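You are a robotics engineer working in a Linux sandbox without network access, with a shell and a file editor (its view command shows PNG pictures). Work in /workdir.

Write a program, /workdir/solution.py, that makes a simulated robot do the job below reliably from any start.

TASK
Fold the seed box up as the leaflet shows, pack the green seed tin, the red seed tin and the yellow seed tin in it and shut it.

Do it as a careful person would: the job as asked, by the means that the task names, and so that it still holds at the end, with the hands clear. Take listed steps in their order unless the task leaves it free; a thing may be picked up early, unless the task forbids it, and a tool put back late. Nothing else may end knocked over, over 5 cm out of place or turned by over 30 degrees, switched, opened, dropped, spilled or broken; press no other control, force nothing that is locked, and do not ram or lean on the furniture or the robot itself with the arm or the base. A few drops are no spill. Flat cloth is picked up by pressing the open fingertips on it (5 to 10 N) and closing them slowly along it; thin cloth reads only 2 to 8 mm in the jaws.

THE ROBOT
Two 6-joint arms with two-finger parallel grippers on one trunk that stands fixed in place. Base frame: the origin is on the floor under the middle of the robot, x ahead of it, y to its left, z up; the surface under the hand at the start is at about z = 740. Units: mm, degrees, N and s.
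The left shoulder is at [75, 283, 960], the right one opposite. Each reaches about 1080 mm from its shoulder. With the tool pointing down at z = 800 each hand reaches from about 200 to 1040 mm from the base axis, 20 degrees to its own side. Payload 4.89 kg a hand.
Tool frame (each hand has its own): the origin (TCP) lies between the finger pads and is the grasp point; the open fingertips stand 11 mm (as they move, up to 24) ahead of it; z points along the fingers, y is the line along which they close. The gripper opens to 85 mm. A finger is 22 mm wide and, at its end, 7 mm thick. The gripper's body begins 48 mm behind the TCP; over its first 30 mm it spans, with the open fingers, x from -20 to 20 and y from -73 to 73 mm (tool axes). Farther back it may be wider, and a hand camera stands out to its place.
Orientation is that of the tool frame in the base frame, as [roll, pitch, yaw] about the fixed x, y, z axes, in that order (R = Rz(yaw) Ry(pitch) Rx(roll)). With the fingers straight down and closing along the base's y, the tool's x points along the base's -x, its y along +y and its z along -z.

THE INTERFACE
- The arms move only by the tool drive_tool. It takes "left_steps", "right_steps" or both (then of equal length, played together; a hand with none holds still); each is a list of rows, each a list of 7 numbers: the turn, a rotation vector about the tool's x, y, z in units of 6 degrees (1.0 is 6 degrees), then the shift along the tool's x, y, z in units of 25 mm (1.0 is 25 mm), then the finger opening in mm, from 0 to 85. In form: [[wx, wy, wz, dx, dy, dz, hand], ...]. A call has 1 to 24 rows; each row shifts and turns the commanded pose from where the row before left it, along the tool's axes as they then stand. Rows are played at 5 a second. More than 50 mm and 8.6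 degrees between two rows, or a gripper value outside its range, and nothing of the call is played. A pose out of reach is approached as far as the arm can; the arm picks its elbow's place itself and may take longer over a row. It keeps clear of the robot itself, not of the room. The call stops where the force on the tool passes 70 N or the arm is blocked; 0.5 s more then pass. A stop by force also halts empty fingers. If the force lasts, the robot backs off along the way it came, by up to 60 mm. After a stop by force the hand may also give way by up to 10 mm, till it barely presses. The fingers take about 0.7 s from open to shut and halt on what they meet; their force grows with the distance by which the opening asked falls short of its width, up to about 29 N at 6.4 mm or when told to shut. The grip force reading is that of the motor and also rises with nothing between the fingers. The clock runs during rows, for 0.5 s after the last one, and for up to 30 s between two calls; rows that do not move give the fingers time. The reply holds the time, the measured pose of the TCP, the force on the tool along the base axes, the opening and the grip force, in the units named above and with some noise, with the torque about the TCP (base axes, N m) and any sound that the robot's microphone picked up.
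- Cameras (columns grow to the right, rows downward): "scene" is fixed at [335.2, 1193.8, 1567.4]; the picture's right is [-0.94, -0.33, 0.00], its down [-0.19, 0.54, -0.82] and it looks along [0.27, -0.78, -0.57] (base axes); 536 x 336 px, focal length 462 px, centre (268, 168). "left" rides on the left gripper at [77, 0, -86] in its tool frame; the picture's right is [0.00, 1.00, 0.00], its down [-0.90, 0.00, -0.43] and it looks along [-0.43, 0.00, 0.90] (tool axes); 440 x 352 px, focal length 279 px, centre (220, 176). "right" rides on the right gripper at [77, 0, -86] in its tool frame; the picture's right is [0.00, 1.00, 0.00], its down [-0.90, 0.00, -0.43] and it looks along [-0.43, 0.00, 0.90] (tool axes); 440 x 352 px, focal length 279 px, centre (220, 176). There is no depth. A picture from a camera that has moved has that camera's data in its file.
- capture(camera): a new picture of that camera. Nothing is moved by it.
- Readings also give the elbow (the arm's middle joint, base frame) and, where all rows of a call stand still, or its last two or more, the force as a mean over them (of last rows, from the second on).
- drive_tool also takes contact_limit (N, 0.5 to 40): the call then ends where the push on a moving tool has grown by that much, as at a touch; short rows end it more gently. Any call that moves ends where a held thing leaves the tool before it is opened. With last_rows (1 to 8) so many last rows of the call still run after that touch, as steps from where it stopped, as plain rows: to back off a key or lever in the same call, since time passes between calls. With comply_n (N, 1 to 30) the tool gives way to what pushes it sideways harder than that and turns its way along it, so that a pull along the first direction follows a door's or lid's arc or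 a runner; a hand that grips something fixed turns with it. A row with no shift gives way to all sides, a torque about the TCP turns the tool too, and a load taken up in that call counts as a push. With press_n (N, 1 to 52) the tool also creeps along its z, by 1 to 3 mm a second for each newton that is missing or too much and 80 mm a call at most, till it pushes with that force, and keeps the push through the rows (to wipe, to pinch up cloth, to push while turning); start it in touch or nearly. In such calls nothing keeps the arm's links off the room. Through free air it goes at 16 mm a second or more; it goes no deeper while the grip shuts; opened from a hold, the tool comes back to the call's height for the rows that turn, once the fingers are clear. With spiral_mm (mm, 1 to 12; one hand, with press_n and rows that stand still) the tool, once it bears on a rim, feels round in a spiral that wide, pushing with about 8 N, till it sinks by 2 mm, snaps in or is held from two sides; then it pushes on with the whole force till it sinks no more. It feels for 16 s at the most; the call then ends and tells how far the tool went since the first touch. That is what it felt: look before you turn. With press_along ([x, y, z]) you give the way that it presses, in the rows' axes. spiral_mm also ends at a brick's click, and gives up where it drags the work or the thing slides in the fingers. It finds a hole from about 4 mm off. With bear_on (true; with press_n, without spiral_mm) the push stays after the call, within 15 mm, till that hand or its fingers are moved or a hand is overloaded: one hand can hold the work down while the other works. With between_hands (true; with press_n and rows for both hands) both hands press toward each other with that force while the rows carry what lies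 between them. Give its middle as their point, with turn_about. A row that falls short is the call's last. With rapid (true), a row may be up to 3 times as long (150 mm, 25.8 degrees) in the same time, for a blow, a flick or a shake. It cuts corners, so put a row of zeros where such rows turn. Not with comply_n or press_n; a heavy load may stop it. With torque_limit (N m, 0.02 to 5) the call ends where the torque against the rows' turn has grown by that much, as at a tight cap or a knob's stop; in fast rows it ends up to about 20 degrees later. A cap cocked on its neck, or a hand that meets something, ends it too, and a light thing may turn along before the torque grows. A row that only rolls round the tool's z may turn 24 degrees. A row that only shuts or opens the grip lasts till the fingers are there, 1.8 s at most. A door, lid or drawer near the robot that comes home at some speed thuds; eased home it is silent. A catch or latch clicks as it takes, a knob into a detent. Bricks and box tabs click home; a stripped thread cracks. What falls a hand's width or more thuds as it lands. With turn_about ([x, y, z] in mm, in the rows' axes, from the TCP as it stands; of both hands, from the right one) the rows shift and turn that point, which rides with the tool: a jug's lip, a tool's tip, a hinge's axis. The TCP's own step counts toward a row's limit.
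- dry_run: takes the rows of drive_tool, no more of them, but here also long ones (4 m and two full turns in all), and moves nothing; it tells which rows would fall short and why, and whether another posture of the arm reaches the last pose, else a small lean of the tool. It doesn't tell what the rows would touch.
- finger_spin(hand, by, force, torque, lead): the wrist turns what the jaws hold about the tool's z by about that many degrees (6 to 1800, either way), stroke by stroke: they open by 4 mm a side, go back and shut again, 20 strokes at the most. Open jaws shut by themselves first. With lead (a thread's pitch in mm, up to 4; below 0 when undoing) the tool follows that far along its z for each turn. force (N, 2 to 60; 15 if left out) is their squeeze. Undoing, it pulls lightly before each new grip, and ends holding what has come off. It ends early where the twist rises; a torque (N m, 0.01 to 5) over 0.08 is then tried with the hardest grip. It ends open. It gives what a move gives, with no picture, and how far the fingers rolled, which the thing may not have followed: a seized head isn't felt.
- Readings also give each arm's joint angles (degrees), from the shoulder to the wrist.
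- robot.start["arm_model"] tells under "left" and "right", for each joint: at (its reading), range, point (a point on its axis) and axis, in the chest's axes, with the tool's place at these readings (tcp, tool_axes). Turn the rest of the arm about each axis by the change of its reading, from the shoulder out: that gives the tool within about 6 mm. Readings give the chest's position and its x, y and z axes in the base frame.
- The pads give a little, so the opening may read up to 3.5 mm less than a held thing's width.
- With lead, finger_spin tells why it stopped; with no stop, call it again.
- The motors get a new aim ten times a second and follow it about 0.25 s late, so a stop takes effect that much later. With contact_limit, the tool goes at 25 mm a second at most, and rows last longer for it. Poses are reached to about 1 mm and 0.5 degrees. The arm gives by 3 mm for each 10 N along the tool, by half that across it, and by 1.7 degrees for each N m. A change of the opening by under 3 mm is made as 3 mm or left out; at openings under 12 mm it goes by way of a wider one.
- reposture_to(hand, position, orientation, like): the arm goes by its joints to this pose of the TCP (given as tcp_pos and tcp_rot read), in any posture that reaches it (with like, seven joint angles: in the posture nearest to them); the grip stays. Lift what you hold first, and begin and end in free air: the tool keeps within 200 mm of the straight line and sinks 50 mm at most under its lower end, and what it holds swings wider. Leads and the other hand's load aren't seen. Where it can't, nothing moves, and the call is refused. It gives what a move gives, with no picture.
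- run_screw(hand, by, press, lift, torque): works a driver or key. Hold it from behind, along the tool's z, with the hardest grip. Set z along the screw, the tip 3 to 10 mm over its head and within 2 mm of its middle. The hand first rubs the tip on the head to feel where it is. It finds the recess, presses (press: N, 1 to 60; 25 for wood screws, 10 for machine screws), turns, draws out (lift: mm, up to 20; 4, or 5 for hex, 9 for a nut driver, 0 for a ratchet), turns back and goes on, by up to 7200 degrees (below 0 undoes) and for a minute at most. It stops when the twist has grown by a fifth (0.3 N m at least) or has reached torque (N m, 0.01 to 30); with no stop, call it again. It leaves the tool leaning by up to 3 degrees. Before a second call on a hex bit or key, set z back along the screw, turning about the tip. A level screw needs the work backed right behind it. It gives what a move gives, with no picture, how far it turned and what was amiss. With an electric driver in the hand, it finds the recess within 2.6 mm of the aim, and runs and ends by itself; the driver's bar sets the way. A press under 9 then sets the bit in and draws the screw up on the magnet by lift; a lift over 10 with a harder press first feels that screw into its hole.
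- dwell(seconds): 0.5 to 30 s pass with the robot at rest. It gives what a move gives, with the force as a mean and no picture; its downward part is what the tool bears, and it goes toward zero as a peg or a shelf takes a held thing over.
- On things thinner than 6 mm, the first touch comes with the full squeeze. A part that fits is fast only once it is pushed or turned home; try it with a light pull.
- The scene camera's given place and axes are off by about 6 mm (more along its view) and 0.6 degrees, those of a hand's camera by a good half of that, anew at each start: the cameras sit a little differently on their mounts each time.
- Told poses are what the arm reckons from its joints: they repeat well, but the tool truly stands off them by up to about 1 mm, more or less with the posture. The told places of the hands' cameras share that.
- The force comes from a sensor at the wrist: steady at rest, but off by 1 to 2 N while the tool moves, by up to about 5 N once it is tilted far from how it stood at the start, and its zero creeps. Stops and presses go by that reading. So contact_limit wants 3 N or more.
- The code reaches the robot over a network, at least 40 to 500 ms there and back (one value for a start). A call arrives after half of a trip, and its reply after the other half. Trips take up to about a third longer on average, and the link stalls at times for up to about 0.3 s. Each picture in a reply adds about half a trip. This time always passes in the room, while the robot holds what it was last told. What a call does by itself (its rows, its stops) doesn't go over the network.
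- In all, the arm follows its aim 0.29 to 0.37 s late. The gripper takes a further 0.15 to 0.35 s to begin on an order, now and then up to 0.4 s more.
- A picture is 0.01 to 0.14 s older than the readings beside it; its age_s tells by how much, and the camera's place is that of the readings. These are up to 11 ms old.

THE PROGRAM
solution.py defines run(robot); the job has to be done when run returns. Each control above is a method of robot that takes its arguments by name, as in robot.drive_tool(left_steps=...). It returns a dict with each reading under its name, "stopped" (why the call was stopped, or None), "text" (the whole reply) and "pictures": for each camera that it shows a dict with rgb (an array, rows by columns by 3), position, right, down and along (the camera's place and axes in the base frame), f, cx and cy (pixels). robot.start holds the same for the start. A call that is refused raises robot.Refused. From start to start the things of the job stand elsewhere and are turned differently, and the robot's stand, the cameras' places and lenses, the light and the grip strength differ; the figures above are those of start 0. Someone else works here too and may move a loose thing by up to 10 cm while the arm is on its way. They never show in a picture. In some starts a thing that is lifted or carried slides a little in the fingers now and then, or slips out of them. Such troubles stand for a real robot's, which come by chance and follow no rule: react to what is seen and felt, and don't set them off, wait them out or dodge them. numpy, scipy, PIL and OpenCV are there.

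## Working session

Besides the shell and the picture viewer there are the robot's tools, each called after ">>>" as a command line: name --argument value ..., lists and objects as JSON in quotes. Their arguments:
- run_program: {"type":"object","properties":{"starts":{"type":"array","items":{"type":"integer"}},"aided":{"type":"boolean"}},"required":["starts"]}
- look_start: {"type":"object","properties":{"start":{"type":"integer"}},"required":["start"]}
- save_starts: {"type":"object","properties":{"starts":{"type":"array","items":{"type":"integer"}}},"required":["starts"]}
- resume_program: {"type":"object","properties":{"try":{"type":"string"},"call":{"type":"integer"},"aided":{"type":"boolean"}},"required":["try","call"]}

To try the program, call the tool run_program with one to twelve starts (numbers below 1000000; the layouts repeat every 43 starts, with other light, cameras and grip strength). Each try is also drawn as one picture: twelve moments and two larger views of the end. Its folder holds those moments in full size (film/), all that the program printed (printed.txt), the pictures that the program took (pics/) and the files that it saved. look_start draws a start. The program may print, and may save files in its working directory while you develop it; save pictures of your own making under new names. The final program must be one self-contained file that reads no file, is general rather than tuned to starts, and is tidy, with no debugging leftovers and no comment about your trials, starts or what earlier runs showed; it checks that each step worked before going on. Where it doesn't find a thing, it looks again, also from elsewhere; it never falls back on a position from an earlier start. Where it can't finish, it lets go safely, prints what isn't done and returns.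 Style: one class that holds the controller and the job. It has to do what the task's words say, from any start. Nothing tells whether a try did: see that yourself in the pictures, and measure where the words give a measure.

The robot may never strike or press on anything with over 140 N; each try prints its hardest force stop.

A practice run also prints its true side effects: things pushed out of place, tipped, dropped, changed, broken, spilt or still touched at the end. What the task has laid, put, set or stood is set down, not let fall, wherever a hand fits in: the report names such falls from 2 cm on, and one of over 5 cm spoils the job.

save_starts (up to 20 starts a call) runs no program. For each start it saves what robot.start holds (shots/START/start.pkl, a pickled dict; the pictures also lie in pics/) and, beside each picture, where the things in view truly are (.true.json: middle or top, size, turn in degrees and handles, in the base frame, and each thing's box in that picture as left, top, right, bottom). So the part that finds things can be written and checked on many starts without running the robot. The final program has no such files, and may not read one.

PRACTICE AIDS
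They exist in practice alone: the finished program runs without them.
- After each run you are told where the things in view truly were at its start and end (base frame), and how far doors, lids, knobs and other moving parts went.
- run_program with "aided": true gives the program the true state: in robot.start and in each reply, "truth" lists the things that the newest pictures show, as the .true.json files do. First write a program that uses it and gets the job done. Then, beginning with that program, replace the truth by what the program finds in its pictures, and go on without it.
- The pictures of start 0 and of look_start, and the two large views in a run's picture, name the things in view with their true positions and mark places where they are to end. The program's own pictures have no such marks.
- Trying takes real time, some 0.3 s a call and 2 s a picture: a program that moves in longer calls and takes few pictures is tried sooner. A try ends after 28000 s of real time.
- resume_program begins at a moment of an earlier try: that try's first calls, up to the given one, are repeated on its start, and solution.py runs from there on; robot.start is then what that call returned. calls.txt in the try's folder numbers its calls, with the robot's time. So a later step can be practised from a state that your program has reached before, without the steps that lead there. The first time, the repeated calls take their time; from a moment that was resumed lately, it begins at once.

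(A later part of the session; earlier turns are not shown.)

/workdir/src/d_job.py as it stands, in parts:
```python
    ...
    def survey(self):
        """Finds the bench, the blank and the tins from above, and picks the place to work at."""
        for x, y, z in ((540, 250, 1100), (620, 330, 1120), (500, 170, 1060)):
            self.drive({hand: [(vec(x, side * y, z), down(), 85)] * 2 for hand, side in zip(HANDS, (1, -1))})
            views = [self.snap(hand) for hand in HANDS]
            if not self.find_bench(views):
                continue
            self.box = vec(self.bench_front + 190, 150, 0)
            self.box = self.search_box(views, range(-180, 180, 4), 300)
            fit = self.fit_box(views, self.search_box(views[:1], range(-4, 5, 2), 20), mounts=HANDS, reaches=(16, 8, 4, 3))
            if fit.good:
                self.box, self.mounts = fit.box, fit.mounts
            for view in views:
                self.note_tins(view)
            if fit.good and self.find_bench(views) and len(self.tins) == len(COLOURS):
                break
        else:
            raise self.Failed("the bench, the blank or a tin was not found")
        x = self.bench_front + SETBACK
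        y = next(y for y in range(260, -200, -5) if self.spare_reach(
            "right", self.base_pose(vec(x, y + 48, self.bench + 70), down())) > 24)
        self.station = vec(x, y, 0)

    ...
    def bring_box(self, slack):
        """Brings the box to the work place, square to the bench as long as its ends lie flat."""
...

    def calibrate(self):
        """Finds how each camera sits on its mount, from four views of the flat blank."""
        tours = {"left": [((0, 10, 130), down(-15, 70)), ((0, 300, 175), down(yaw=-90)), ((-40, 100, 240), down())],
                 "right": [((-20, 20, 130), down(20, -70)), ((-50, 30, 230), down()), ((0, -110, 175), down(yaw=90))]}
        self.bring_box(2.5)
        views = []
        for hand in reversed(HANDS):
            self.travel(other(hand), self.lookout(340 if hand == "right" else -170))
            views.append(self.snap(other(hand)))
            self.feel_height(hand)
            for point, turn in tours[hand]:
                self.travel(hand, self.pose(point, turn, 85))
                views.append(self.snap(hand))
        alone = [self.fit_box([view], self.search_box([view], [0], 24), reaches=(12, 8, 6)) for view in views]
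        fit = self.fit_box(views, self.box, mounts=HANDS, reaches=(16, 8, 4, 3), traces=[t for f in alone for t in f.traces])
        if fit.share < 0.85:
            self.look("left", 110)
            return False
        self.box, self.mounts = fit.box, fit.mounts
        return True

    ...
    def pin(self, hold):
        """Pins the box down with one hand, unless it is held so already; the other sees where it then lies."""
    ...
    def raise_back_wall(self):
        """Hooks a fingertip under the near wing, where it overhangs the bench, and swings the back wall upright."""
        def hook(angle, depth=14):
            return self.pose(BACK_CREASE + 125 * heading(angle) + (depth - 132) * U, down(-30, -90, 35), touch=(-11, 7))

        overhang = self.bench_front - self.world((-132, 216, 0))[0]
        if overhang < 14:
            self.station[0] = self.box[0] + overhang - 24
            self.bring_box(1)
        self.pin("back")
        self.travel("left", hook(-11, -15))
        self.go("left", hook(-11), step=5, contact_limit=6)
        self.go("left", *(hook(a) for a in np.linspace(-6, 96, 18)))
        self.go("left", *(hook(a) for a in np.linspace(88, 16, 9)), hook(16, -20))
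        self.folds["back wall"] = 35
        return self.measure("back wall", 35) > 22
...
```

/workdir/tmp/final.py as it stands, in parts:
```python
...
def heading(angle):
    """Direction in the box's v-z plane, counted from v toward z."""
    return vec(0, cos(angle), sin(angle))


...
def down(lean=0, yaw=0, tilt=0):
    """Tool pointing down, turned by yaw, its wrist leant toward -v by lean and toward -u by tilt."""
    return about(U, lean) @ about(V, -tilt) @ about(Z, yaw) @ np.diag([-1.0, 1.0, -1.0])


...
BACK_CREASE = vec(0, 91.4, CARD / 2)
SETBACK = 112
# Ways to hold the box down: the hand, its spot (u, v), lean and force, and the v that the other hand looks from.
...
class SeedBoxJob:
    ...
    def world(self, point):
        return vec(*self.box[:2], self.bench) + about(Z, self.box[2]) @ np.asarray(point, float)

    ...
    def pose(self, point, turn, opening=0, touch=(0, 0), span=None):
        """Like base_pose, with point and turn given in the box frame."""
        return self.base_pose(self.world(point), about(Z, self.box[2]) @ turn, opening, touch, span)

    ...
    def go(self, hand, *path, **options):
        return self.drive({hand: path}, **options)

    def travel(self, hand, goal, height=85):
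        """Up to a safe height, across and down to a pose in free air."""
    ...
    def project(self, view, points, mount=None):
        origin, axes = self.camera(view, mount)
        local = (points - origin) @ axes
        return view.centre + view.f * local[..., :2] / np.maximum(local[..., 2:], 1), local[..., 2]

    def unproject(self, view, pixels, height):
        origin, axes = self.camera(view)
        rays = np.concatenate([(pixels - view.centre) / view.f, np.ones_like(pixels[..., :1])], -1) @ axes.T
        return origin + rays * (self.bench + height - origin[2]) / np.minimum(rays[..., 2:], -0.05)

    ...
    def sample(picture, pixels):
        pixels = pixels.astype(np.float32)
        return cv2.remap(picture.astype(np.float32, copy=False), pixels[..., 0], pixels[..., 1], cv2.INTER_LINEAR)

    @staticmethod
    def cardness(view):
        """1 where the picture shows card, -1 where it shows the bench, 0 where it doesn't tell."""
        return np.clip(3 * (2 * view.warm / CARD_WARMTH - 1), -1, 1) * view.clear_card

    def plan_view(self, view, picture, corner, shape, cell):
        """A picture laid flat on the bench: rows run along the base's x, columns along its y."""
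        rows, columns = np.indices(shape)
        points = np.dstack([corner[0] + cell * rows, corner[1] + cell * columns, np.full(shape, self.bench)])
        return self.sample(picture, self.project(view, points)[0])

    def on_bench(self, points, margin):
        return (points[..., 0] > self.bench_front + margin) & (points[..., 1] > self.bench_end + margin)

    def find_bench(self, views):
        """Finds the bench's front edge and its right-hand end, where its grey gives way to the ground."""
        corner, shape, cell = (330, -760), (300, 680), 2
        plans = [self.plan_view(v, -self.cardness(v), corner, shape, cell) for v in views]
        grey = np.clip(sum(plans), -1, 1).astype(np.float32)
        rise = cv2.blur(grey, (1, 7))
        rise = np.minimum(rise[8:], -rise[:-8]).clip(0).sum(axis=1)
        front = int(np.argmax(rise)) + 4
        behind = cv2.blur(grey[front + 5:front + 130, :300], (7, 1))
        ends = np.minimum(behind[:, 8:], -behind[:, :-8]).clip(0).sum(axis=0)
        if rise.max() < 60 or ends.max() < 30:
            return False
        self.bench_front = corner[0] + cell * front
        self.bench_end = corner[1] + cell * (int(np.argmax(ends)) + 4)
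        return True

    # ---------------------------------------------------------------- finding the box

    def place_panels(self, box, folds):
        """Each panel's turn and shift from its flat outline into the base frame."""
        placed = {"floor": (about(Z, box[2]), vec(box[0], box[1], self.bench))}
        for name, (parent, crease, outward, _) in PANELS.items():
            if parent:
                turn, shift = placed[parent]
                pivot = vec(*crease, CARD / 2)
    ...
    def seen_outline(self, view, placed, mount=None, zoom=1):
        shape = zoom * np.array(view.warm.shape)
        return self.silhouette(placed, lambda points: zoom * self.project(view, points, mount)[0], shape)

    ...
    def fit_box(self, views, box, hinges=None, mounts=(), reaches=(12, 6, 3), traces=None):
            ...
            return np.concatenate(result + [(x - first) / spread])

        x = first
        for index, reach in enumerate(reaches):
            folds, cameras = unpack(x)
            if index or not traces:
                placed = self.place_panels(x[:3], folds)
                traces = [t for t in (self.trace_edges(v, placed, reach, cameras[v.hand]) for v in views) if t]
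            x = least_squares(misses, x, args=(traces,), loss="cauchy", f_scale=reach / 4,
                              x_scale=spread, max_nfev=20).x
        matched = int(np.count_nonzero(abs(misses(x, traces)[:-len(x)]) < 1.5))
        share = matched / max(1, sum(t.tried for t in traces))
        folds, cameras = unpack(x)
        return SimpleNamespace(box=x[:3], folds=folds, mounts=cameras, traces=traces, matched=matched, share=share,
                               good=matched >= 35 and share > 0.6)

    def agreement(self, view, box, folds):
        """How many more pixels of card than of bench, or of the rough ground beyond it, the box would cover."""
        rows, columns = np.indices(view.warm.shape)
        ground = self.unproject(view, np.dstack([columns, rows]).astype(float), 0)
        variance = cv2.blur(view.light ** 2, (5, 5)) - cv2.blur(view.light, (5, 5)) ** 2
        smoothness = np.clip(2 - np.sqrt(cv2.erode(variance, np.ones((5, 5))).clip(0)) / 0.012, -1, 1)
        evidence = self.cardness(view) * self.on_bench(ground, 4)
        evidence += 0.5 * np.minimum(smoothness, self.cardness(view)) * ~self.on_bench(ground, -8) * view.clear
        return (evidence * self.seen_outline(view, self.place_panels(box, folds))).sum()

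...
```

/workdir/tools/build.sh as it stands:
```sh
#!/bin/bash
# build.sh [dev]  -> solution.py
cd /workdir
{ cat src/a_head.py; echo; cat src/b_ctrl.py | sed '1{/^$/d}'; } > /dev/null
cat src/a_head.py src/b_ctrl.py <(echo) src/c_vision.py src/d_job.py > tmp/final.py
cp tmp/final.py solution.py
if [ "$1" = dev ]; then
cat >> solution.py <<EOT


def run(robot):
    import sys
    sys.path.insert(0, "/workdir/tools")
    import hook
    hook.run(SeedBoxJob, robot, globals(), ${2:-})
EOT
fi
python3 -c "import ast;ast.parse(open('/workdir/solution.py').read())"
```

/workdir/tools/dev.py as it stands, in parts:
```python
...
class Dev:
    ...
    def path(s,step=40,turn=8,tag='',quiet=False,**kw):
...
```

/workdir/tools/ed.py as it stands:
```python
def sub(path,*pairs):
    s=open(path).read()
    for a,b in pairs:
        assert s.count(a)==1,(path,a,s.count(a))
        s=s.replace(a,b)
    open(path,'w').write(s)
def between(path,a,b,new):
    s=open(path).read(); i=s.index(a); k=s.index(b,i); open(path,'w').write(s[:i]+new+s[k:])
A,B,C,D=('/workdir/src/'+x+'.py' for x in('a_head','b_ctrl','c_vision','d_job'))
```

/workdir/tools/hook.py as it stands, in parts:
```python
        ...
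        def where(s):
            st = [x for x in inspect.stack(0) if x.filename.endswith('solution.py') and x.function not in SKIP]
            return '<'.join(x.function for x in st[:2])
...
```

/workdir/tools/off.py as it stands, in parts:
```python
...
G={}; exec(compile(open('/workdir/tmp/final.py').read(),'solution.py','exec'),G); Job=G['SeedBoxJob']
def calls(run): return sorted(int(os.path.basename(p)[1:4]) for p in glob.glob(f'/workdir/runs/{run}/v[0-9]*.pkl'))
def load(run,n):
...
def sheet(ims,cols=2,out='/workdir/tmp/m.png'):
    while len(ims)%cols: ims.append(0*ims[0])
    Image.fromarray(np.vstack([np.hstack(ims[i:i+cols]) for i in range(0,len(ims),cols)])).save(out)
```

View /workdir/tmp/m.png

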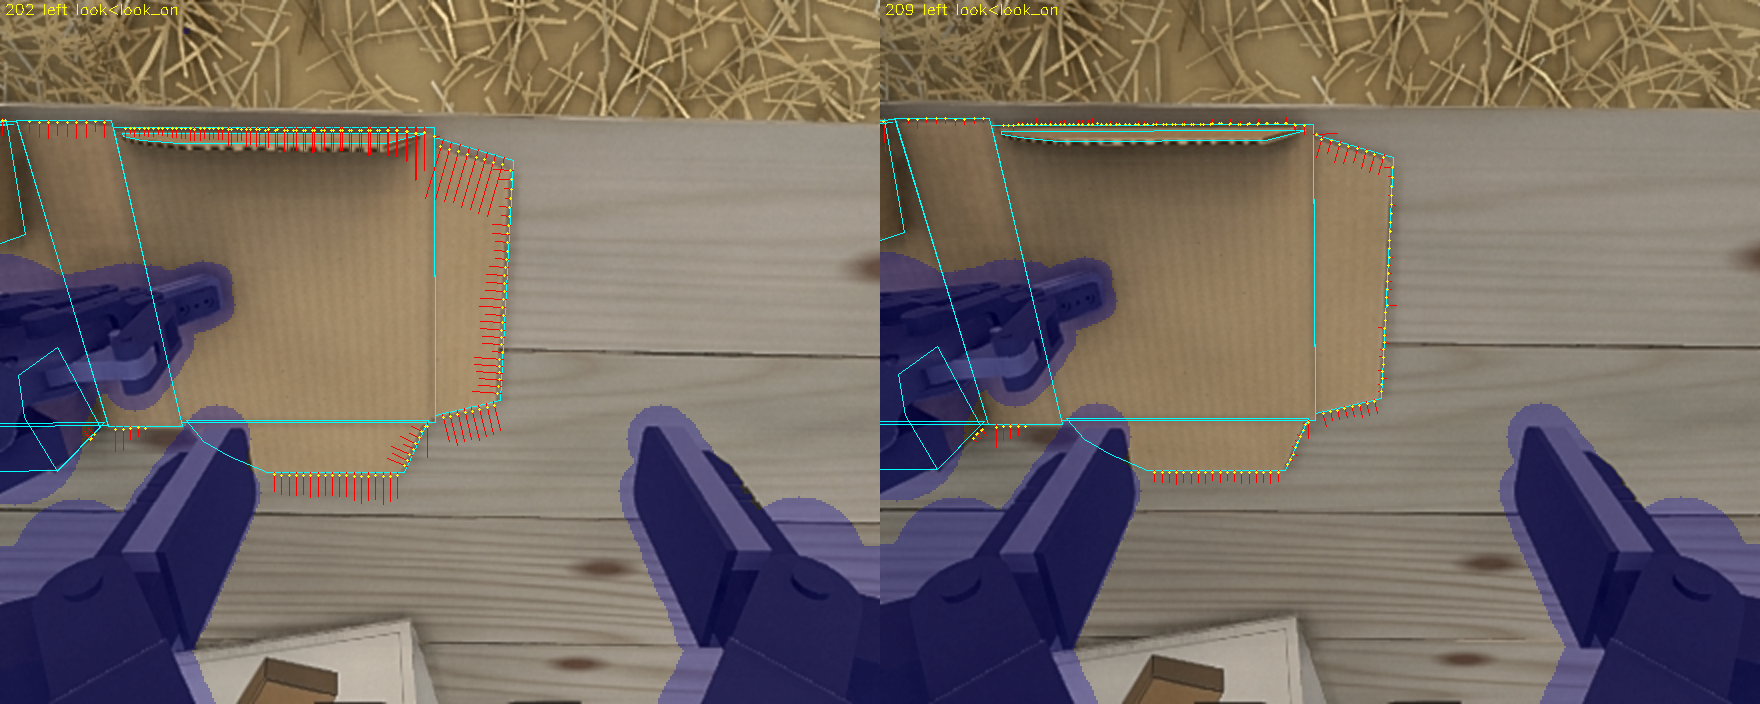

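```bash
cd /workdir; cat > tmp/q2.py <<'E'
import sys,re; sys.path.insert(0,'tools')
from off import *
from multiprocessing import Pool
def cases(run):
    last=None; out=[]
    for l in open(f'runs/{run}/log.txt'):
        m=re.match(r'(\d+) .* CAP',l)
        if m: last=int(m.group(1))
        m=re.match(r"\s+== (\w+)\((?:'(\w+)',)?\)",l)
        if m:
            h={'fold_side':'%s side','fold_back_ear':'%s back ear','fold_front_ear':'%s front ear','fold_wing':'%s wing','fold_flap':'flap','lift_lid':'back wall','raise_back_wall':'back wall','lay_lid_down':'back wall'}.get(m.group(1))
            if h: out.append((run,last,h%m.group(2) if '%' in h else h))
    return out
def ev(c):
    run,n,h=c; j,v=load(run,n)
    if h not in v.tf: return None
    base={k:(x if abs(x)<200 else 92) for k,x in j.folds.items()}
    t=v.tf[h]; ang=list(range(-45*('ear' in h),121,15))
    s0=j.agreement(v,j.box,{**base,h:t})
    sc={a:int(j.agreement(v,j.box,{**base,h:a})-s0) for a in ang}
    return run,n,h,t,sc
if __name__=='__main__':
    cs=[c for r in sorted(glob.glob('runs/03[5-9]_*')+glob.glob('runs/04*_*')) if os.path.exists(r+'/log.txt') for c in cases(r.split('/')[1])]
    if len(sys.argv)>1: cs=[c for c in cs if re.search(sys.argv[1],c[2])]
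    R=[r for r in Pool(4).map(ev,cs) if r]
    for h in sorted({r[2] for r in R}):
        rr=[r for r in R if r[2]==h]
        print(h,'true',sorted(round(r[3]) for r in rr))
        for a in rr[0][4]: 
            x=[r[4][a] for r in rr]
            if max(x)>-150 or a==0: print('    ',a,'min',min(x),'med',int(np.median(x)),'max',max(x))
E
nproc; python3 tmp/q2.py
```

```text
2
back wall true [2, 30, 34, 34, 34, 34, 35, 35, 35, 35, 35, 35, 36, 36]
     0 min -16581 med -14407 max -196
     30 min -11341 med -5073 max 0
far back ear true [98, 98, 98, 98, 98, 98, 98, 99, 99, 99, 99]
     0 min -942 med -865 max -378
     15 min -642 med -577 max -141
     30 min -358 med -310 max -98
     45 min -193 med -159 max 37
     60 min -99 med -71 max 37
     75 min -27 med -10 max 23
     90 min 0 med 0 max 3
     105 min -2 med 0 max 0
     120 min -5 med -2 max 0
far front ear true [81, 81, 81, 82, 82, 82, 82, 82, 82, 82, 82]
     0 min -1141 med -1086 max -753
     45 min -301 med -288 max -7
     60 min -149 med -132 max 33
     75 min -33 med -20 max 18
     90 min -1 med 0 max 1
     105 min -2 med 0 max 2
     120 min -4 med 0 max 4
far side true [94, 94, 95, 95, 95, 95, 95, 95, 95, 95, 95]
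     0 min -1145 med -1100 max -794
far wing true [94, 94, 94, 94, 95, 95, 95, 100, 100, 100, 100, 100]
     0 min -1058 med -764 max -588
     90 min -520 med -257 max -85
     105 min -218 med 114 max 506
flap true [38, 38, 38, 38, 38, 50, 50, 50, 50, 51, 51, 52]
     0 min -1546 med -1172 max -712
     45 min -384 med -249 max 173
near back ear true [98, 99, 99, 99, 99, 99, 99, 99, 99, 99, 99]
     -45 min -211 med -110 max -15
     -30 min -260 med -223 max -14
     -15 min -474 med -382 max -62
     0 min -67 med -15 max -9
     15 min -2 med -1 max 0
     30 min -1 med 0 max 0
     45 min -1 med 0 max 0
     60 min -1 med 0 max 0
     75 min 0 med 0 max 0
     90 min 0 med 0 max 0
     105 min 0 med 0 max 0
     120 min 0 med 0 max 0
near front ear true [83, 83, 84, 84, 84, 84, 84, 84, 84, 85, 85]
     -45 min -122 med -78 max -27
     -30 min -212 med -140 max -38
     0 min -165 med -13 max 27
     15 min -12 med 0 max 2
     30 min -2 med 0 max 2
     45 min -1 med 0 max 1
     60 min 0 med 0 max 1
     75 min 0 med 0 max 0
     90 min 0 med 0 max 0
     105 min 0 med 0 max 0
     120 min 0 med 0 max 0
near side true [93, 94, 94, 94, 94, 95, 95, 95, 95, 95, 95]
     0 min -5016 med -4052 max -2512
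     90 min -73 med -42 max 11
     105 min -217 med -120 max -24
     120 min -568 med -391 max -117
near wing true [92, 92, 93, 93, 93, 94, 94, 94, 97, 97, 97, 98, 98]
     -45 min -2723 med -2197 max 377
     -30 min -2798 med -2226 max 327
     -15 min -2898 med -2289 max 220
     0 min -2926 med -2367 max 116
     15 min -2934 med -2398 max 107
     30 min -2872 med -2372 max 180
     45 min -2839 med -2317 max 281
     60 min -2721 med -2215 max 368
     75 min -1379 med -1219 max -8
     90 min 0 med 0 max 0
     105 min 0 med 0 max 0
     120 min 0 med 0 max 0
```

```bash
cd /workdir; cat > tmp/q3.py <<'E'
import sys,re; sys.path.insert(0,'tools'); sys.path.insert(0,'tmp')
from off import *
from q2 import cases
ims=[]
for r in sorted(glob.glob('runs/03[56]_*')):
    cs=[c for c in cases(r.split('/')[1]) if c[2]=='near side']
    if not cs: continue
    run,n,h=cs[0]; C=calls(run); n0=C[C.index(n)-1]
    j,v=load(run,n0)
    rows,cols=np.indices(v.warm.shape); g=j.unproject(v,np.dstack([cols,rows]).astype(float),0)
    m=j.seen_outline(v,j.place_panels(j.box,j.folds))
    off=(g[...,0]<j.bench_front-8)&v.clear
    card=off&(cv2.erode(m,np.ones((3,3)))>0); gr=off&(cv2.dilate(m,np.ones((7,7)))==0)&(g[...,0]>j.bench_front-60)
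    out=[]
    for k,e in((5,5),(9,5),(13,9),(9,1)):
        var=cv2.blur(v.light**2,(k,k))-cv2.blur(v.light,(k,k))**2
        sd=np.sqrt(cv2.erode(var,np.ones((e,e))).clip(0))*1000
        out.append(f'{k}/{e}: card {np.percentile(sd[card],[50,80]).round()} gr {np.percentile(sd[gr],[10,25,50]).round()}')
    print(run,card.sum(),gr.sum(),' | '.join(out), 'cardness',j.cardness(v)[card].mean().round(2),j.cardness(v)[gr].mean().round(2))
    ims.append(v.rgb[:130])
sheet(ims,3)
E
python3 tmp/q3.py
```

```text
035_start1 9570 6569 5/5: card [5. 7.] gr [14. 27. 46.] | 9/5: card [ 8. 14.] gr [38. 62. 88.] | 13/9: card [ 8. 14.] gr [53. 71. 94.] | 9/1: card [10. 36.] gr [ 60.  86. 112.] cardness 1.0 1.0
035_start12 8780 5640 5/5: card [ 7. 10.] gr [16. 28. 52.] | 9/5: card [11. 22.] gr [39. 66. 97.] | 13/9: card [11. 23.] gr [ 50.  76. 101.] | 9/1: card [14. 73.] gr [ 62.  93. 122.] cardness 1.0 1.0
035_start13 8659 3851 5/5: card [6. 8.] gr [14. 27. 57.] | 9/5: card [10. 18.] gr [ 35.  71. 109.] | 13/9: card [10. 17.] gr [ 57.  76. 110.] | 9/1: card [12. 44.] gr [ 64. 104. 135.] cardness 1.0 1.0
035_start6 8927 4374 5/5: card [6. 8.] gr [13. 23. 39.] | 9/5: card [ 9. 16.] gr [33. 52. 77.] | 13/9: card [10. 17.] gr [37. 62. 85.] | 9/1: card [12. 39.] gr [46. 72. 98.] cardness 1.0 1.0
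035_start7 11184 6906 5/5: card [ 8. 10.] gr [15. 26. 45.] | 9/5: card [12. 18.] gr [34. 57. 84.] | 13/9: card [13. 19.] gr [44. 64. 87.] | 9/1: card [15. 37.] gr [ 52.  80. 104.] cardness 1.0 1.0
036_start0 8798 6123 5/5: card [5. 7.] gr [15. 26. 40.] | 9/5: card [ 8. 19.] gr [37. 58. 78.] | 13/9: card [ 8. 20.] gr [49. 64. 85.] | 9/1: card [10. 44.] gr [57. 76. 99.] cardness 1.0 1.0
036_start2 9382 5812 5/5: card [ 8. 10.] gr [15. 29. 53.] | 9/5: card [12. 17.] gr [ 35.  64. 100.] | 13/9: card [13. 17.] gr [ 51.  71. 100.] | 9/1: card [15. 36.] gr [ 60.  95. 123.] cardness 1.0 1.0
036_start3 10314 6132 5/5: card [7. 9.] gr [16. 29. 50.] | 9/5: card [11. 20.] gr [43. 69. 94.] | 13/9: card [11. 19.] gr [55. 77. 99.] | 9/1: card [14. 43.] gr [ 67.  93. 118.] cardness 1.0 1.0
036_start4 9276 4935 5/5: card [6. 8.] gr [13. 24. 47.] | 9/5: card [ 9. 16.] gr [33. 57. 95.] | 13/9: card [ 9. 16.] gr [48. 69. 98.] | 9/1: card [11. 39.] gr [ 50.  86. 118.] cardness 1.0 1.0
036_start8 8954 5707 5/5: card [6. 9.] gr [13. 24. 46.] | 9/5: card [10. 19.] gr [35. 63. 90.] | 13/9: card [10. 18.] gr [51. 71. 90.] | 9/1: card [13. 41.] gr [ 60.  87. 113.] cardness 1.0 1.0
036_start9 7794 6167 5/5: card [6. 9.] gr [15. 29. 53.] | 9/5: card [10. 22.] gr [ 43.  71. 100.] | 13/9: card [10. 26.] gr [ 62.  83. 106.] | 9/1: card [13. 71.] gr [ 71.  99. 123.] cardness 1.0 1.0
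```

View /workdir/tmp/m.png

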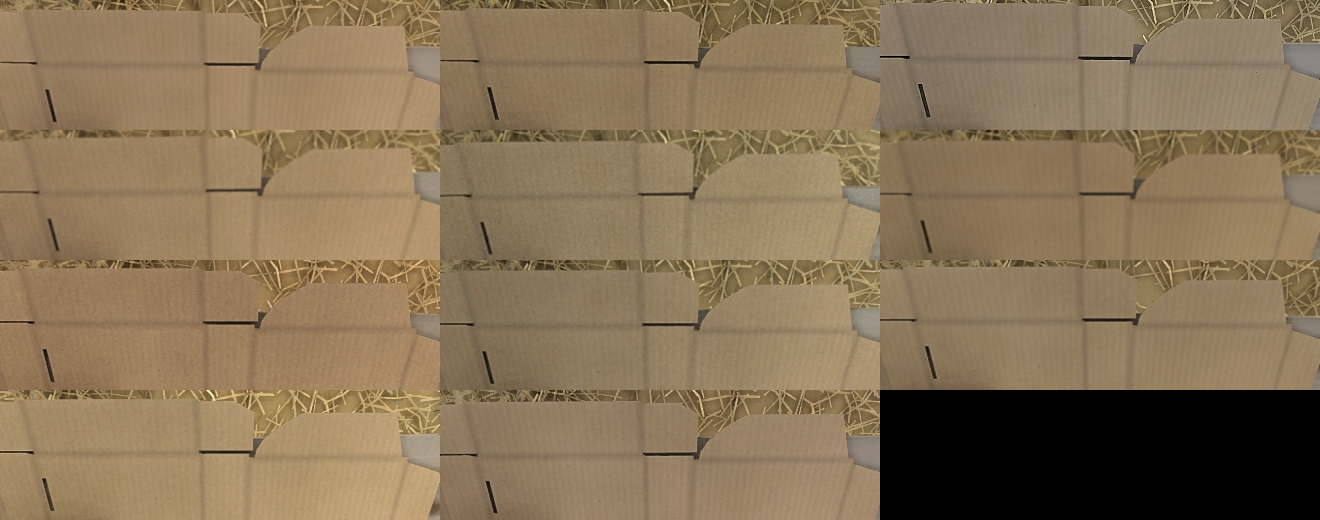

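```bash
cd /workdir; cat > tmp/q4.py <<'E'
import sys,re; sys.path.insert(0,'tools'); sys.path.insert(0,'tmp')
from off import *
from q2 import cases
ims=[]
for run in ('036_start4','036_start3','036_start2'):
    _,n,h=[c for c in cases(run) if c[2]=='near wing'][0]
    j,view=load(run,n); self=j
    rows, columns = np.indices(view.warm.shape)
    ground = self.unproject(view, np.dstack([columns, rows]).astype(float), 0)
    variance = cv2.blur(view.light ** 2, (5, 5)) - cv2.blur(view.light, (5, 5)) ** 2
    smoothness = np.clip(2 - np.sqrt(cv2.erode(variance, np.ones((5, 5))).clip(0)) / 0.012, -1, 1)
    ev = self.cardness(view) * self.on_bench(ground, 4)
    ev += 0.5 * np.minimum(smoothness, self.cardness(view)) * ~self.on_bench(ground, -8) * view.clear
    im=np.dstack([(ev*127+128).astype(np.uint8)]*3)
    ims+= [cv2.resize(x[:150],None,fx=2,fy=2,interpolation=cv2.INTER_NEAREST) for x in (view.rgb,im)]
    print(j.bench_front,j.bench_colour)
sheet(ims,2)
E
python3 tmp/q4.py
```

```text
592 {'left': (0.14939022064208984, 0.020383358001708984), 'right': (0.1253805160522461, 0.024823665618896484)}
502 {'left': (0.13450121879577637, 0.027842998504638672), 'right': (0.13048267364501953, 0.027954578399658203)}
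596 {'left': (0.23943495750427246, 0.010121583938598633), 'right': (0.18956923484802246, 0.019555091857910156)}
```

View /workdir/tmp/m.png

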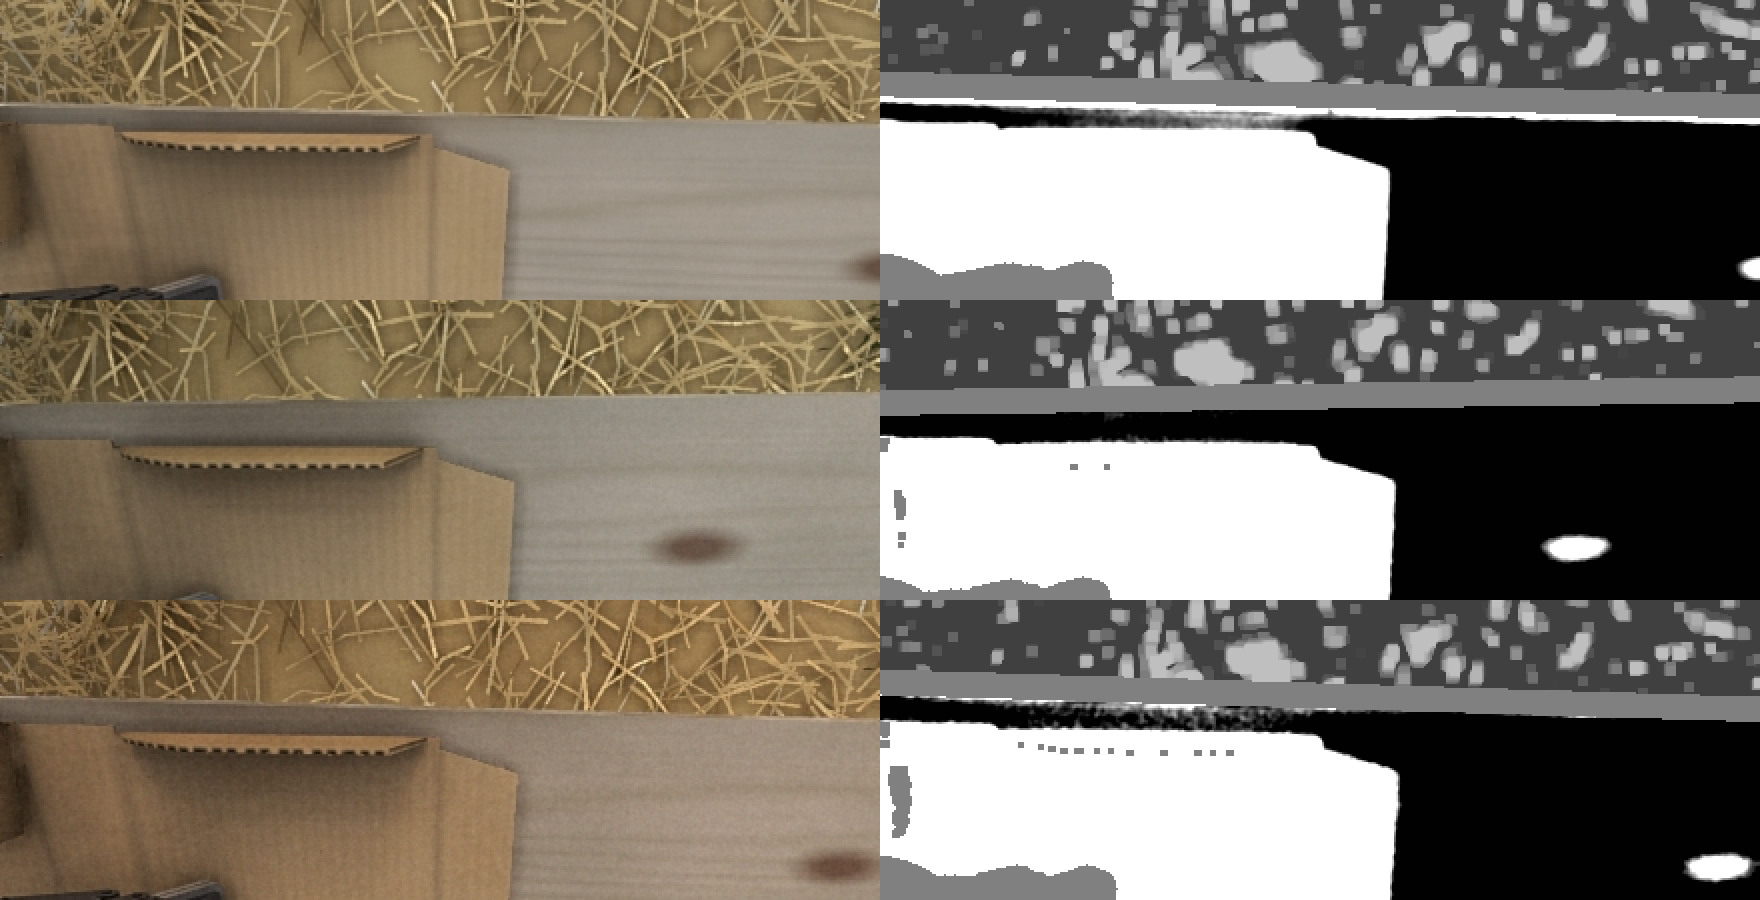

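```bash
cd /workdir; python3 - <<'E'
import sys; sys.path.insert(0,'tools')
from ed import *
between(C,'    def find_bench(self, views):','    # ---------------------------------------------------------------- finding the box','''    def bench_border(self, views, corner, size, axis):
        """Where, along the base's x or y, the ground gives way to the bench's grey in a patch; else None."""
        plans = [self.plan_view(v, -self.cardness(v), corner, np.array(size) // 2, 2) for v in views]
        grey = cv2.blur(np.moveaxis(np.clip(sum(plans), -1, 1), axis, 0).astype(np.float32), (1, 7))
        rise = np.minimum(grey[8:], -grey[:-8]).clip(0).sum(axis=1)
        return corner[axis] + 2 * int(rise.argmax()) + 7 if rise.max() > (60, 30)[axis] else None

    def find_bench(self, views):
        """Finds the bench's front edge and its right-hand end."""
        self.bench_front = self.bench_border(views, (330, -760), (600, 1360), 0)
        self.bench_end = self.bench_front and self.bench_border(views, (self.bench_front + 10, -760), (250, 600), 1)
        return self.bench_end is not None

''')
sub(C,('''            x = least_squares(misses, x, args=(traces,), loss="cauchy", f_scale=reach / 4,
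                              x_scale=spread, max_nfev=20).x''','''            x = least_squares(misses, x, args=(traces,), bounds=(first - 45, first + 45), loss="cauchy",
                              f_scale=reach / 4, x_scale=spread, max_nfev=20).x'''),
('''        evidence = self.cardness(view) * self.on_bench(ground, 4)
        evidence += 0.5 * np.minimum(smoothness, self.cardness(view)) * ~self.on_bench(ground, -8) * view.clear
''','''        cardness = self.cardness(view)
        evidence = np.where(self.on_bench(ground, 6), cardness, 0.5 * np.minimum(smoothness, cardness) * view.clear)
'''))
sub(D,('''        self.box, self.mounts = fit.box, fit.mounts
        return True
''','''        self.box, self.mounts = fit.box, fit.mounts
        self.bench_front = self.bench_border(views, (self.bench_front - 30, -300), (60, 1100), 0) or self.bench_front
        self.station[0] = self.bench_front + SETBACK
        return True
'''),
('''        def hook(angle, depth=14):
            return self.pose(BACK_CREASE + 125 * heading(angle) + (depth - 132) * U, down(-30, -90, 35), touch=(-11, 7))

        overhang = self.bench_front - self.world((-132, 216, 0))[0]
        if overhang < 14:
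            self.station[0] = self.box[0] + overhang - 24
            self.bring_box(1)
        self.pin("back")
        self.travel("left", hook(-11, -15))
        self.go("left", hook(-11), step=5, contact_limit=6)
        self.go("left", *(hook(a) for a in np.linspace(-6, 96, 18)))
        self.go("left", *(hook(a) for a in np.linspace(88, 16, 9)), hook(16, -20))
''','''        def hook(angle, depth):
            return self.pose(BACK_CREASE + 125 * heading(angle) + (depth - 132) * U, down(-25, 0, 45), touch=(-11, -7))

        def overhang():
            return self.bench_front - self.world((-132, 216, 0))[0]

        if overhang() < 13:
            self.station[0] = self.box[0] + overhang() - 24
            self.bring_box(1)
        self.pin("back")
        depth = min(13, overhang() - 4)
        self.travel("left", hook(-8, -15))
        self.go("left", hook(-8, depth), step=5, contact_limit=6)
        self.go("left", hook(-4, depth), hook(2, depth), *(hook(a, 15) for a in np.linspace(8, 94, 16)))
        self.go("left", *(hook(a, 15) for a in np.linspace(86, 16, 9)), hook(16, -20))
'''))
sub(A,('SETBACK = 112','SETBACK = 110'))
E
tools/build.sh dev
cat > tmp/q5.py <<'E'
import sys,re; sys.path.insert(0,'tools'); sys.path.insert(0,'tmp')
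from off import *
for r in sorted(glob.glob('runs/03[356]_*')):
    run=r.split('/')[1]; C=calls(run)
    W=[(n,pickle.load(open(f'{r}/v{n:03d}.pkl','rb'))['where']) for n in C]
    cal=[n for n,w in W if w.startswith('calibrate')][:8]; sv=[n for n,w in W if 'survey' in w][:2]
    if len(cal)<8: continue
    js=load(run,sv[1])[0]; vs=[load(run,n)[1] for n in sv]; j0=load(run,C[2])[0]
    j=load(run,C[C.index(cal[-1])+1])[0]; views=[load(run,n)[1] for n in cal]
    old=(j0.bench_front,j0.bench_end); ok=j0.find_bench(vs)
    print(run,old,ok,(j0.bench_front,j0.bench_end),j.bench_border(views,(j0.bench_front-30,-300),(60,1100),0))
E
python3 tmp/q5.py; python3 tmp/q2.py 'near|wing'
```

```text
033_start11 (596, -496) True (595, -497) 600
033_start12 (548, -498) True (547, -499) 548
033_start17 (452, -498) True (451, -499) 448
033_start18 (650, -400) True (649, -401) 650
033_start5 (646, -448) True (645, -449) 650
033_start7 (548, -504) True (547, -505) 548
035_start1 (500, -350) True (499, -351) 498
035_start12 (548, -498) True (547, -499) 548
035_start13 (546, -352) True (545, -353) 550
035_start6 (496, -456) True (495, -457) 498
035_start7 (548, -504) True (547, -505) 548
036_start0 (548, -400) True (547, -401) 548
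036_start2 (596, -396) True (595, -397) 600
036_start3 (502, -402) True (501, -403) 500
036_start4 (592, -354) True (591, -355) 598
036_start8 (498, -506) True (497, -507) 500
036_start9 (598, -458) True (597, -459) 600
far wing true [94, 94, 94, 94, 95, 95, 95, 100, 100, 100, 100, 100]
     0 min -1058 med -764 max -588
     90 min -520 med -257 max -85
     105 min -218 med 114 max 506
near back ear true [98, 99, 99, 99, 99, 99, 99, 99, 99, 99, 99]
     -45 min -235 med -110 max -52
     -30 min -272 med -182 max -81
     0 min -67 med -15 max -9
     15 min -2 med -1 max 0
     30 min -1 med 0 max 0
     45 min -1 med 0 max 0
     60 min -1 med 0 max 0
     75 min 0 med 0 max 0
     90 min 0 med 0 max 0
     105 min 0 med 0 max 0
     120 min 0 med 0 max 0
near front ear true [83, 83, 84, 84, 84, 84, 84, 84, 84, 85, 85]
     -45 min -180 med -94 max -21
     -30 min -290 med -192 max -37
     0 min -165 med -13 max 27
     15 min -12 med 0 max 2
     30 min -2 med 0 max 2
     45 min -1 med 0 max 1
     60 min 0 med 0 max 1
     75 min 0 med 0 max 0
     90 min 0 med 0 max 0
     105 min 0 med 0 max 0
     120 min 0 med 0 max 0
near side true [93, 94, 94, 94, 94, 95, 95, 95, 95, 95, 95]
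     0 min -5814 med -5078 max -3444
     90 min -47 med -3 max 37
     105 min -229 med -133 max -63
     120 min -483 med -369 max -94
near wing true [92, 92, 93, 93, 93, 94, 94, 94, 97, 97, 97, 98, 98]
     0 min -2918 med -2541 max -738
     75 min -1379 med -1219 max -8
     90 min 0 med 0 max 0
     105 min 0 med 0 max 0
     120 min 0 med 0 max 0
```

```bash
cd /workdir; cat > tmp/q6.py <<'E'
import sys,re; sys.path.insert(0,'tools'); sys.path.insert(0,'tmp')
from off import *
from q2 import cases
ims=[]
for run in ('036_start4','035_start6'):
  for _,n,h in [c for c in cases(run) if 'ear' in c[2] and 'wing' not in c[2] and 'side' not in c[2]][:4]:
    j,v=load(run,n); im=v.rgb.copy(); cv2.putText(im,h,(4,14),0,0.5,(255,255,0),1); ims.append(im)
sheet(ims,4)
E
python3 tmp/q6.py
```

```text
(no output)
```

View /workdir/tmp/m.png

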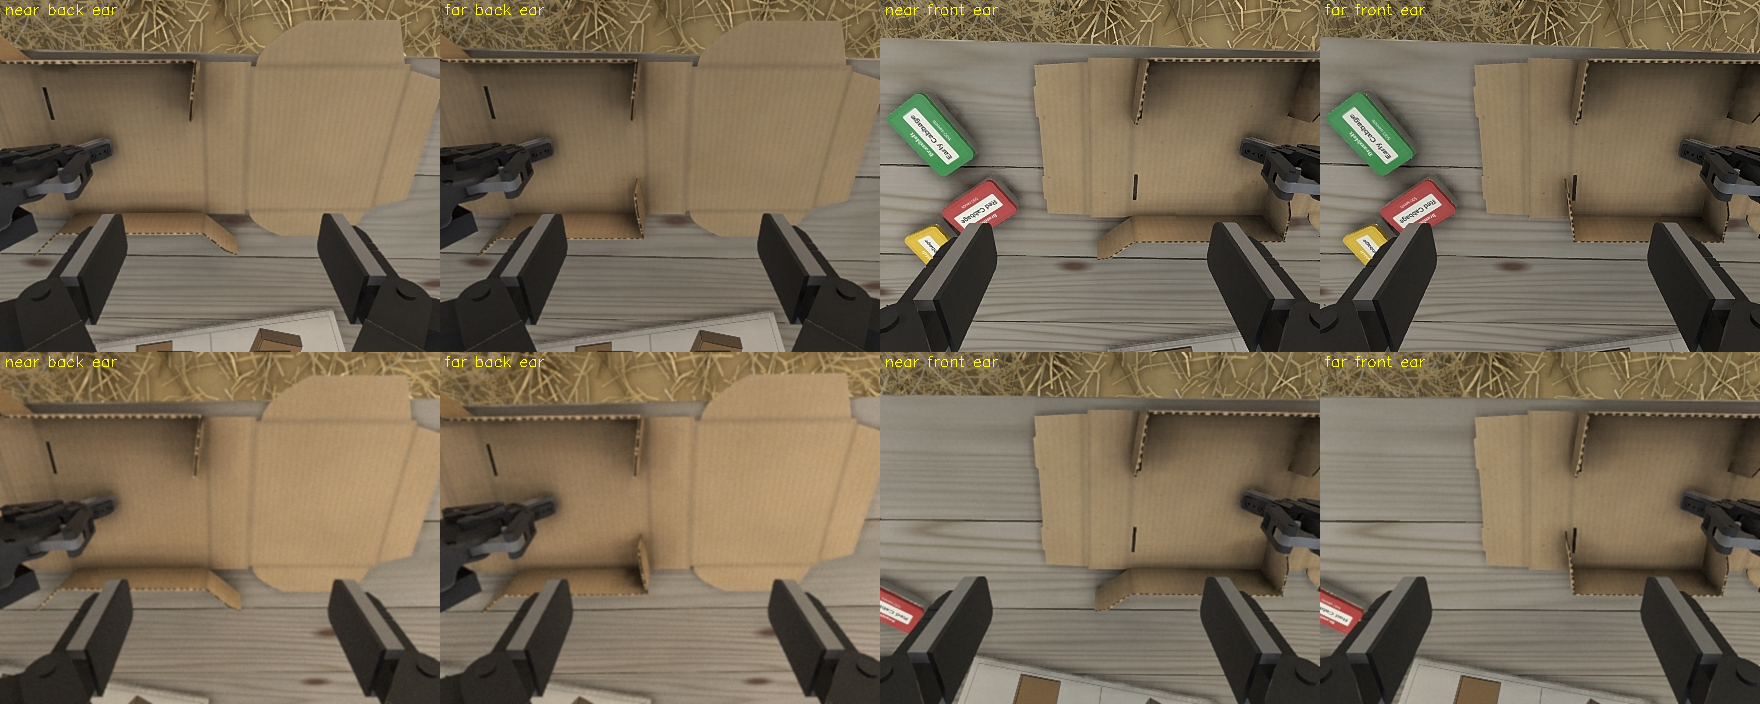

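```bash
cd /workdir; cat > tmp/q7.py <<'E'
import sys,re; sys.path.insert(0,'tools'); sys.path.insert(0,'tmp')
from off import *
from q2 import cases
PANELS=G['PANELS']
def ear(self,view,name):
    variance = cv2.blur(view.light ** 2, (5, 5)) - cv2.blur(view.light, (5, 5)) ** 2
    rough=np.sqrt(variance.clip(0))
    c=np.array([(u,v,1.5) for u,v in PANELS[name][3]])
    rim=np.vstack([np.linspace(c[1],c[2],12)[3:],np.linspace(c[2],c[3],6)[1:-1]])
    angles=np.arange(45,126,2); sc=[]
    for a in angles:
        R,t=self.place_panels(self.box,{**self.folds,name:a})[name]
        px=self.project(view,rim@R.T+t)[0]
        sc.append(np.percentile(self.sample(rough,px[None]),25))
    return angles[np.argmax(sc)],max(sc)
out={}
for r in sorted(glob.glob('runs/03[356]_*')):
    run=r.split('/')[1]; C=calls(run)
    for _,n,h in cases(run):
        if not h.endswith('ear'): continue
        j,v=load(run,n); j2=load(run,C[C.index(n)+1])[0]; j.box=j2.box; j.folds=j2.folds
        a,s=ear(j,v,h)
        j0,v0=load(run,C[C.index(n)-1]); j0.box=load(run,n)[0].box; a0,s0=ear(j0,v0,h)
        out.setdefault(h,[]).append((round(v.tf.get(h,np.nan)),int(a),round(s*1000),round(v0.tf.get(h,999)),int(a0),round(s0*1000)))
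for h,x in out.items():
    print(h); print('   ',' '.join(f'{t}>{a}:{s}' for t,a,s,*_ in x)); print('   ',' '.join(f'{t}>{a}:{s}' for *_,t,a,s in x))
E
python3 tmp/q7.py
```

```text
near back ear
    98>101:123 98>99:194 99>101:195 98>95:108 99>103:143 98>97:139 99>101:145 99>99:185 99>103:243 99>101:93 98>101:132 99>101:89 99>103:168 99>101:189 99>101:161 99>99:154 99>101:191
    -42>81:23 -40>81:24 -39>79:31 -41>79:25 -41>83:21 -37>77:24 -42>87:27 -41>81:26 -41>79:26 -41>81:29 -37>85:24 -40>81:24 -40>87:31 -42>81:27 -41>79:27 -42>81:29 -41>79:25
far back ear
    98>101:206 98>101:188 98>99:190 98>99:121 99>101:153 98>101:204 99>101:188 98>103:179 99>99:256 98>101:202 98>103:213 99>99:172 98>101:133 98>101:208 98>101:179 98>99:139 99>101:176
    -41>79:43 -42>79:51 -42>79:42 -42>83:35 -42>79:44 -42>77:49 -42>81:44 -42>79:51 -43>77:46 -42>81:42 -40>77:50 -41>79:44 -42>81:38 -42>77:47 -43>79:38 -42>87:38 -42>81:40
near front ear
    81>83:186 80>83:278 81>85:302 -41>87:260 -40>85:270 81>83:290 81>83:151 80>83:283 84>87:176 84>85:244 85>83:161 84>87:191 84>85:191 85>87:142 83>85:184 84>85:244 84>87:206 84>85:280 83>85:227
    -42>87:268 -40>83:170 -39>83:121 -42>87:285 -41>87:247 -40>85:252 -41>91:228 -36>87:78 -42>91:95 -41>83:229 -41>85:259 -41>85:229 -37>87:89 -40>89:298 -40>85:149 -42>87:308 -42>85:283 -43>83:115 -41>87:82
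far front ear
    79>79:178 79>79:213 -41>85:46 79>79:180 80>79:207 79>83:175 79>79:164 82>83:194 82>85:237 82>83:222 82>83:229 81>83:213 82>83:219 82>83:187 82>83:223 81>81:196 81>83:173 82>83:203
    -41>83:45 -42>87:59 -42>83:56 -41>83:53 -42>85:49 -42>87:36 -42>83:58 -42>83:55 -42>85:62 -43>81:58 -42>83:51 -40>85:55 -41>85:61 -42>87:46 -42>83:65 -42>83:59 -42>85:51 -42>85:43
```

```bash
cd /workdir; sed -i 's/rim=np.vstack.*/rim=np.vstack([np.linspace(c[1],c[2],14)[2:],np.linspace(c[2],c[3],6)[1:-1]])/; s/px\[None\]),25)/px[None]),10)/' tmp/q7.py; python3 tmp/q7.py
```

```text
near back ear
    98>103:86 98>101:136 99>101:146 98>97:91 99>101:85 98>101:100 99>103:97 99>101:127 99>103:140 99>101:63 98>101:111 99>103:65 99>103:112 99>103:103 99>101:119 99>101:114 99>103:139
    -42>81:20 -40>83:21 -39>83:26 -41>79:19 -41>81:20 -37>85:20 -42>87:26 -41>83:25 -41>83:22 -41>81:26 -37>83:23 -40>81:22 -40>87:28 -42>81:24 -41>81:22 -42>81:26 -41>85:22
far back ear
    98>101:141 98>97:142 98>99:169 98>99:103 99>99:124 98>101:132 99>99:142 98>99:140 99>99:207 98>97:134 98>101:126 99>99:118 98>101:115 98>101:170 98>101:144 98>99:127 99>101:143
    -41>81:34 -42>81:45 -42>81:38 -42>81:32 -42>81:34 -42>81:39 -42>81:38 -42>81:43 -43>79:38 -42>81:36 -40>81:37 -41>81:35 -42>81:35 -42>81:36 -43>81:32 -42>87:33 -42>81:33
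near front ear
    81>83:125 80>83:210 81>85:242 -41>85:28 -40>87:28 81>83:220 81>85:123 80>85:178 84>87:165 84>85:229 85>83:141 84>87:167 84>87:132 85>87:131 83>85:138 84>85:234 84>85:163 84>85:224 83>85:178
    -42>87:31 -40>83:22 -39>85:23 -42>85:25 -41>85:28 -40>85:27 -41>89:28 -36>85:26 -42>87:31 -41>85:23 -41>85:25 -41>85:27 -37>83:33 -40>87:28 -40>85:23 -42>87:25 -42>87:25 -43>85:25 -41>83:23
far front ear
    79>79:147 79>79:191 -41>89:43 79>79:144 80>79:174 79>81:133 79>79:160 82>79:154 82>83:202 82>81:190 82>83:189 81>83:162 82>83:194 82>79:124 82>79:176 81>79:168 81>79:153 82>83:180
    -41>89:33 -42>91:46 -42>85:48 -41>87:39 -42>87:42 -42>89:27 -42>87:36 -42>87:39 -42>85:47 -43>83:44 -42>83:38 -40>85:34 -41>87:39 -42>91:36 -42>83:51 -42>83:48 -42>83:45 -42>89:32
```

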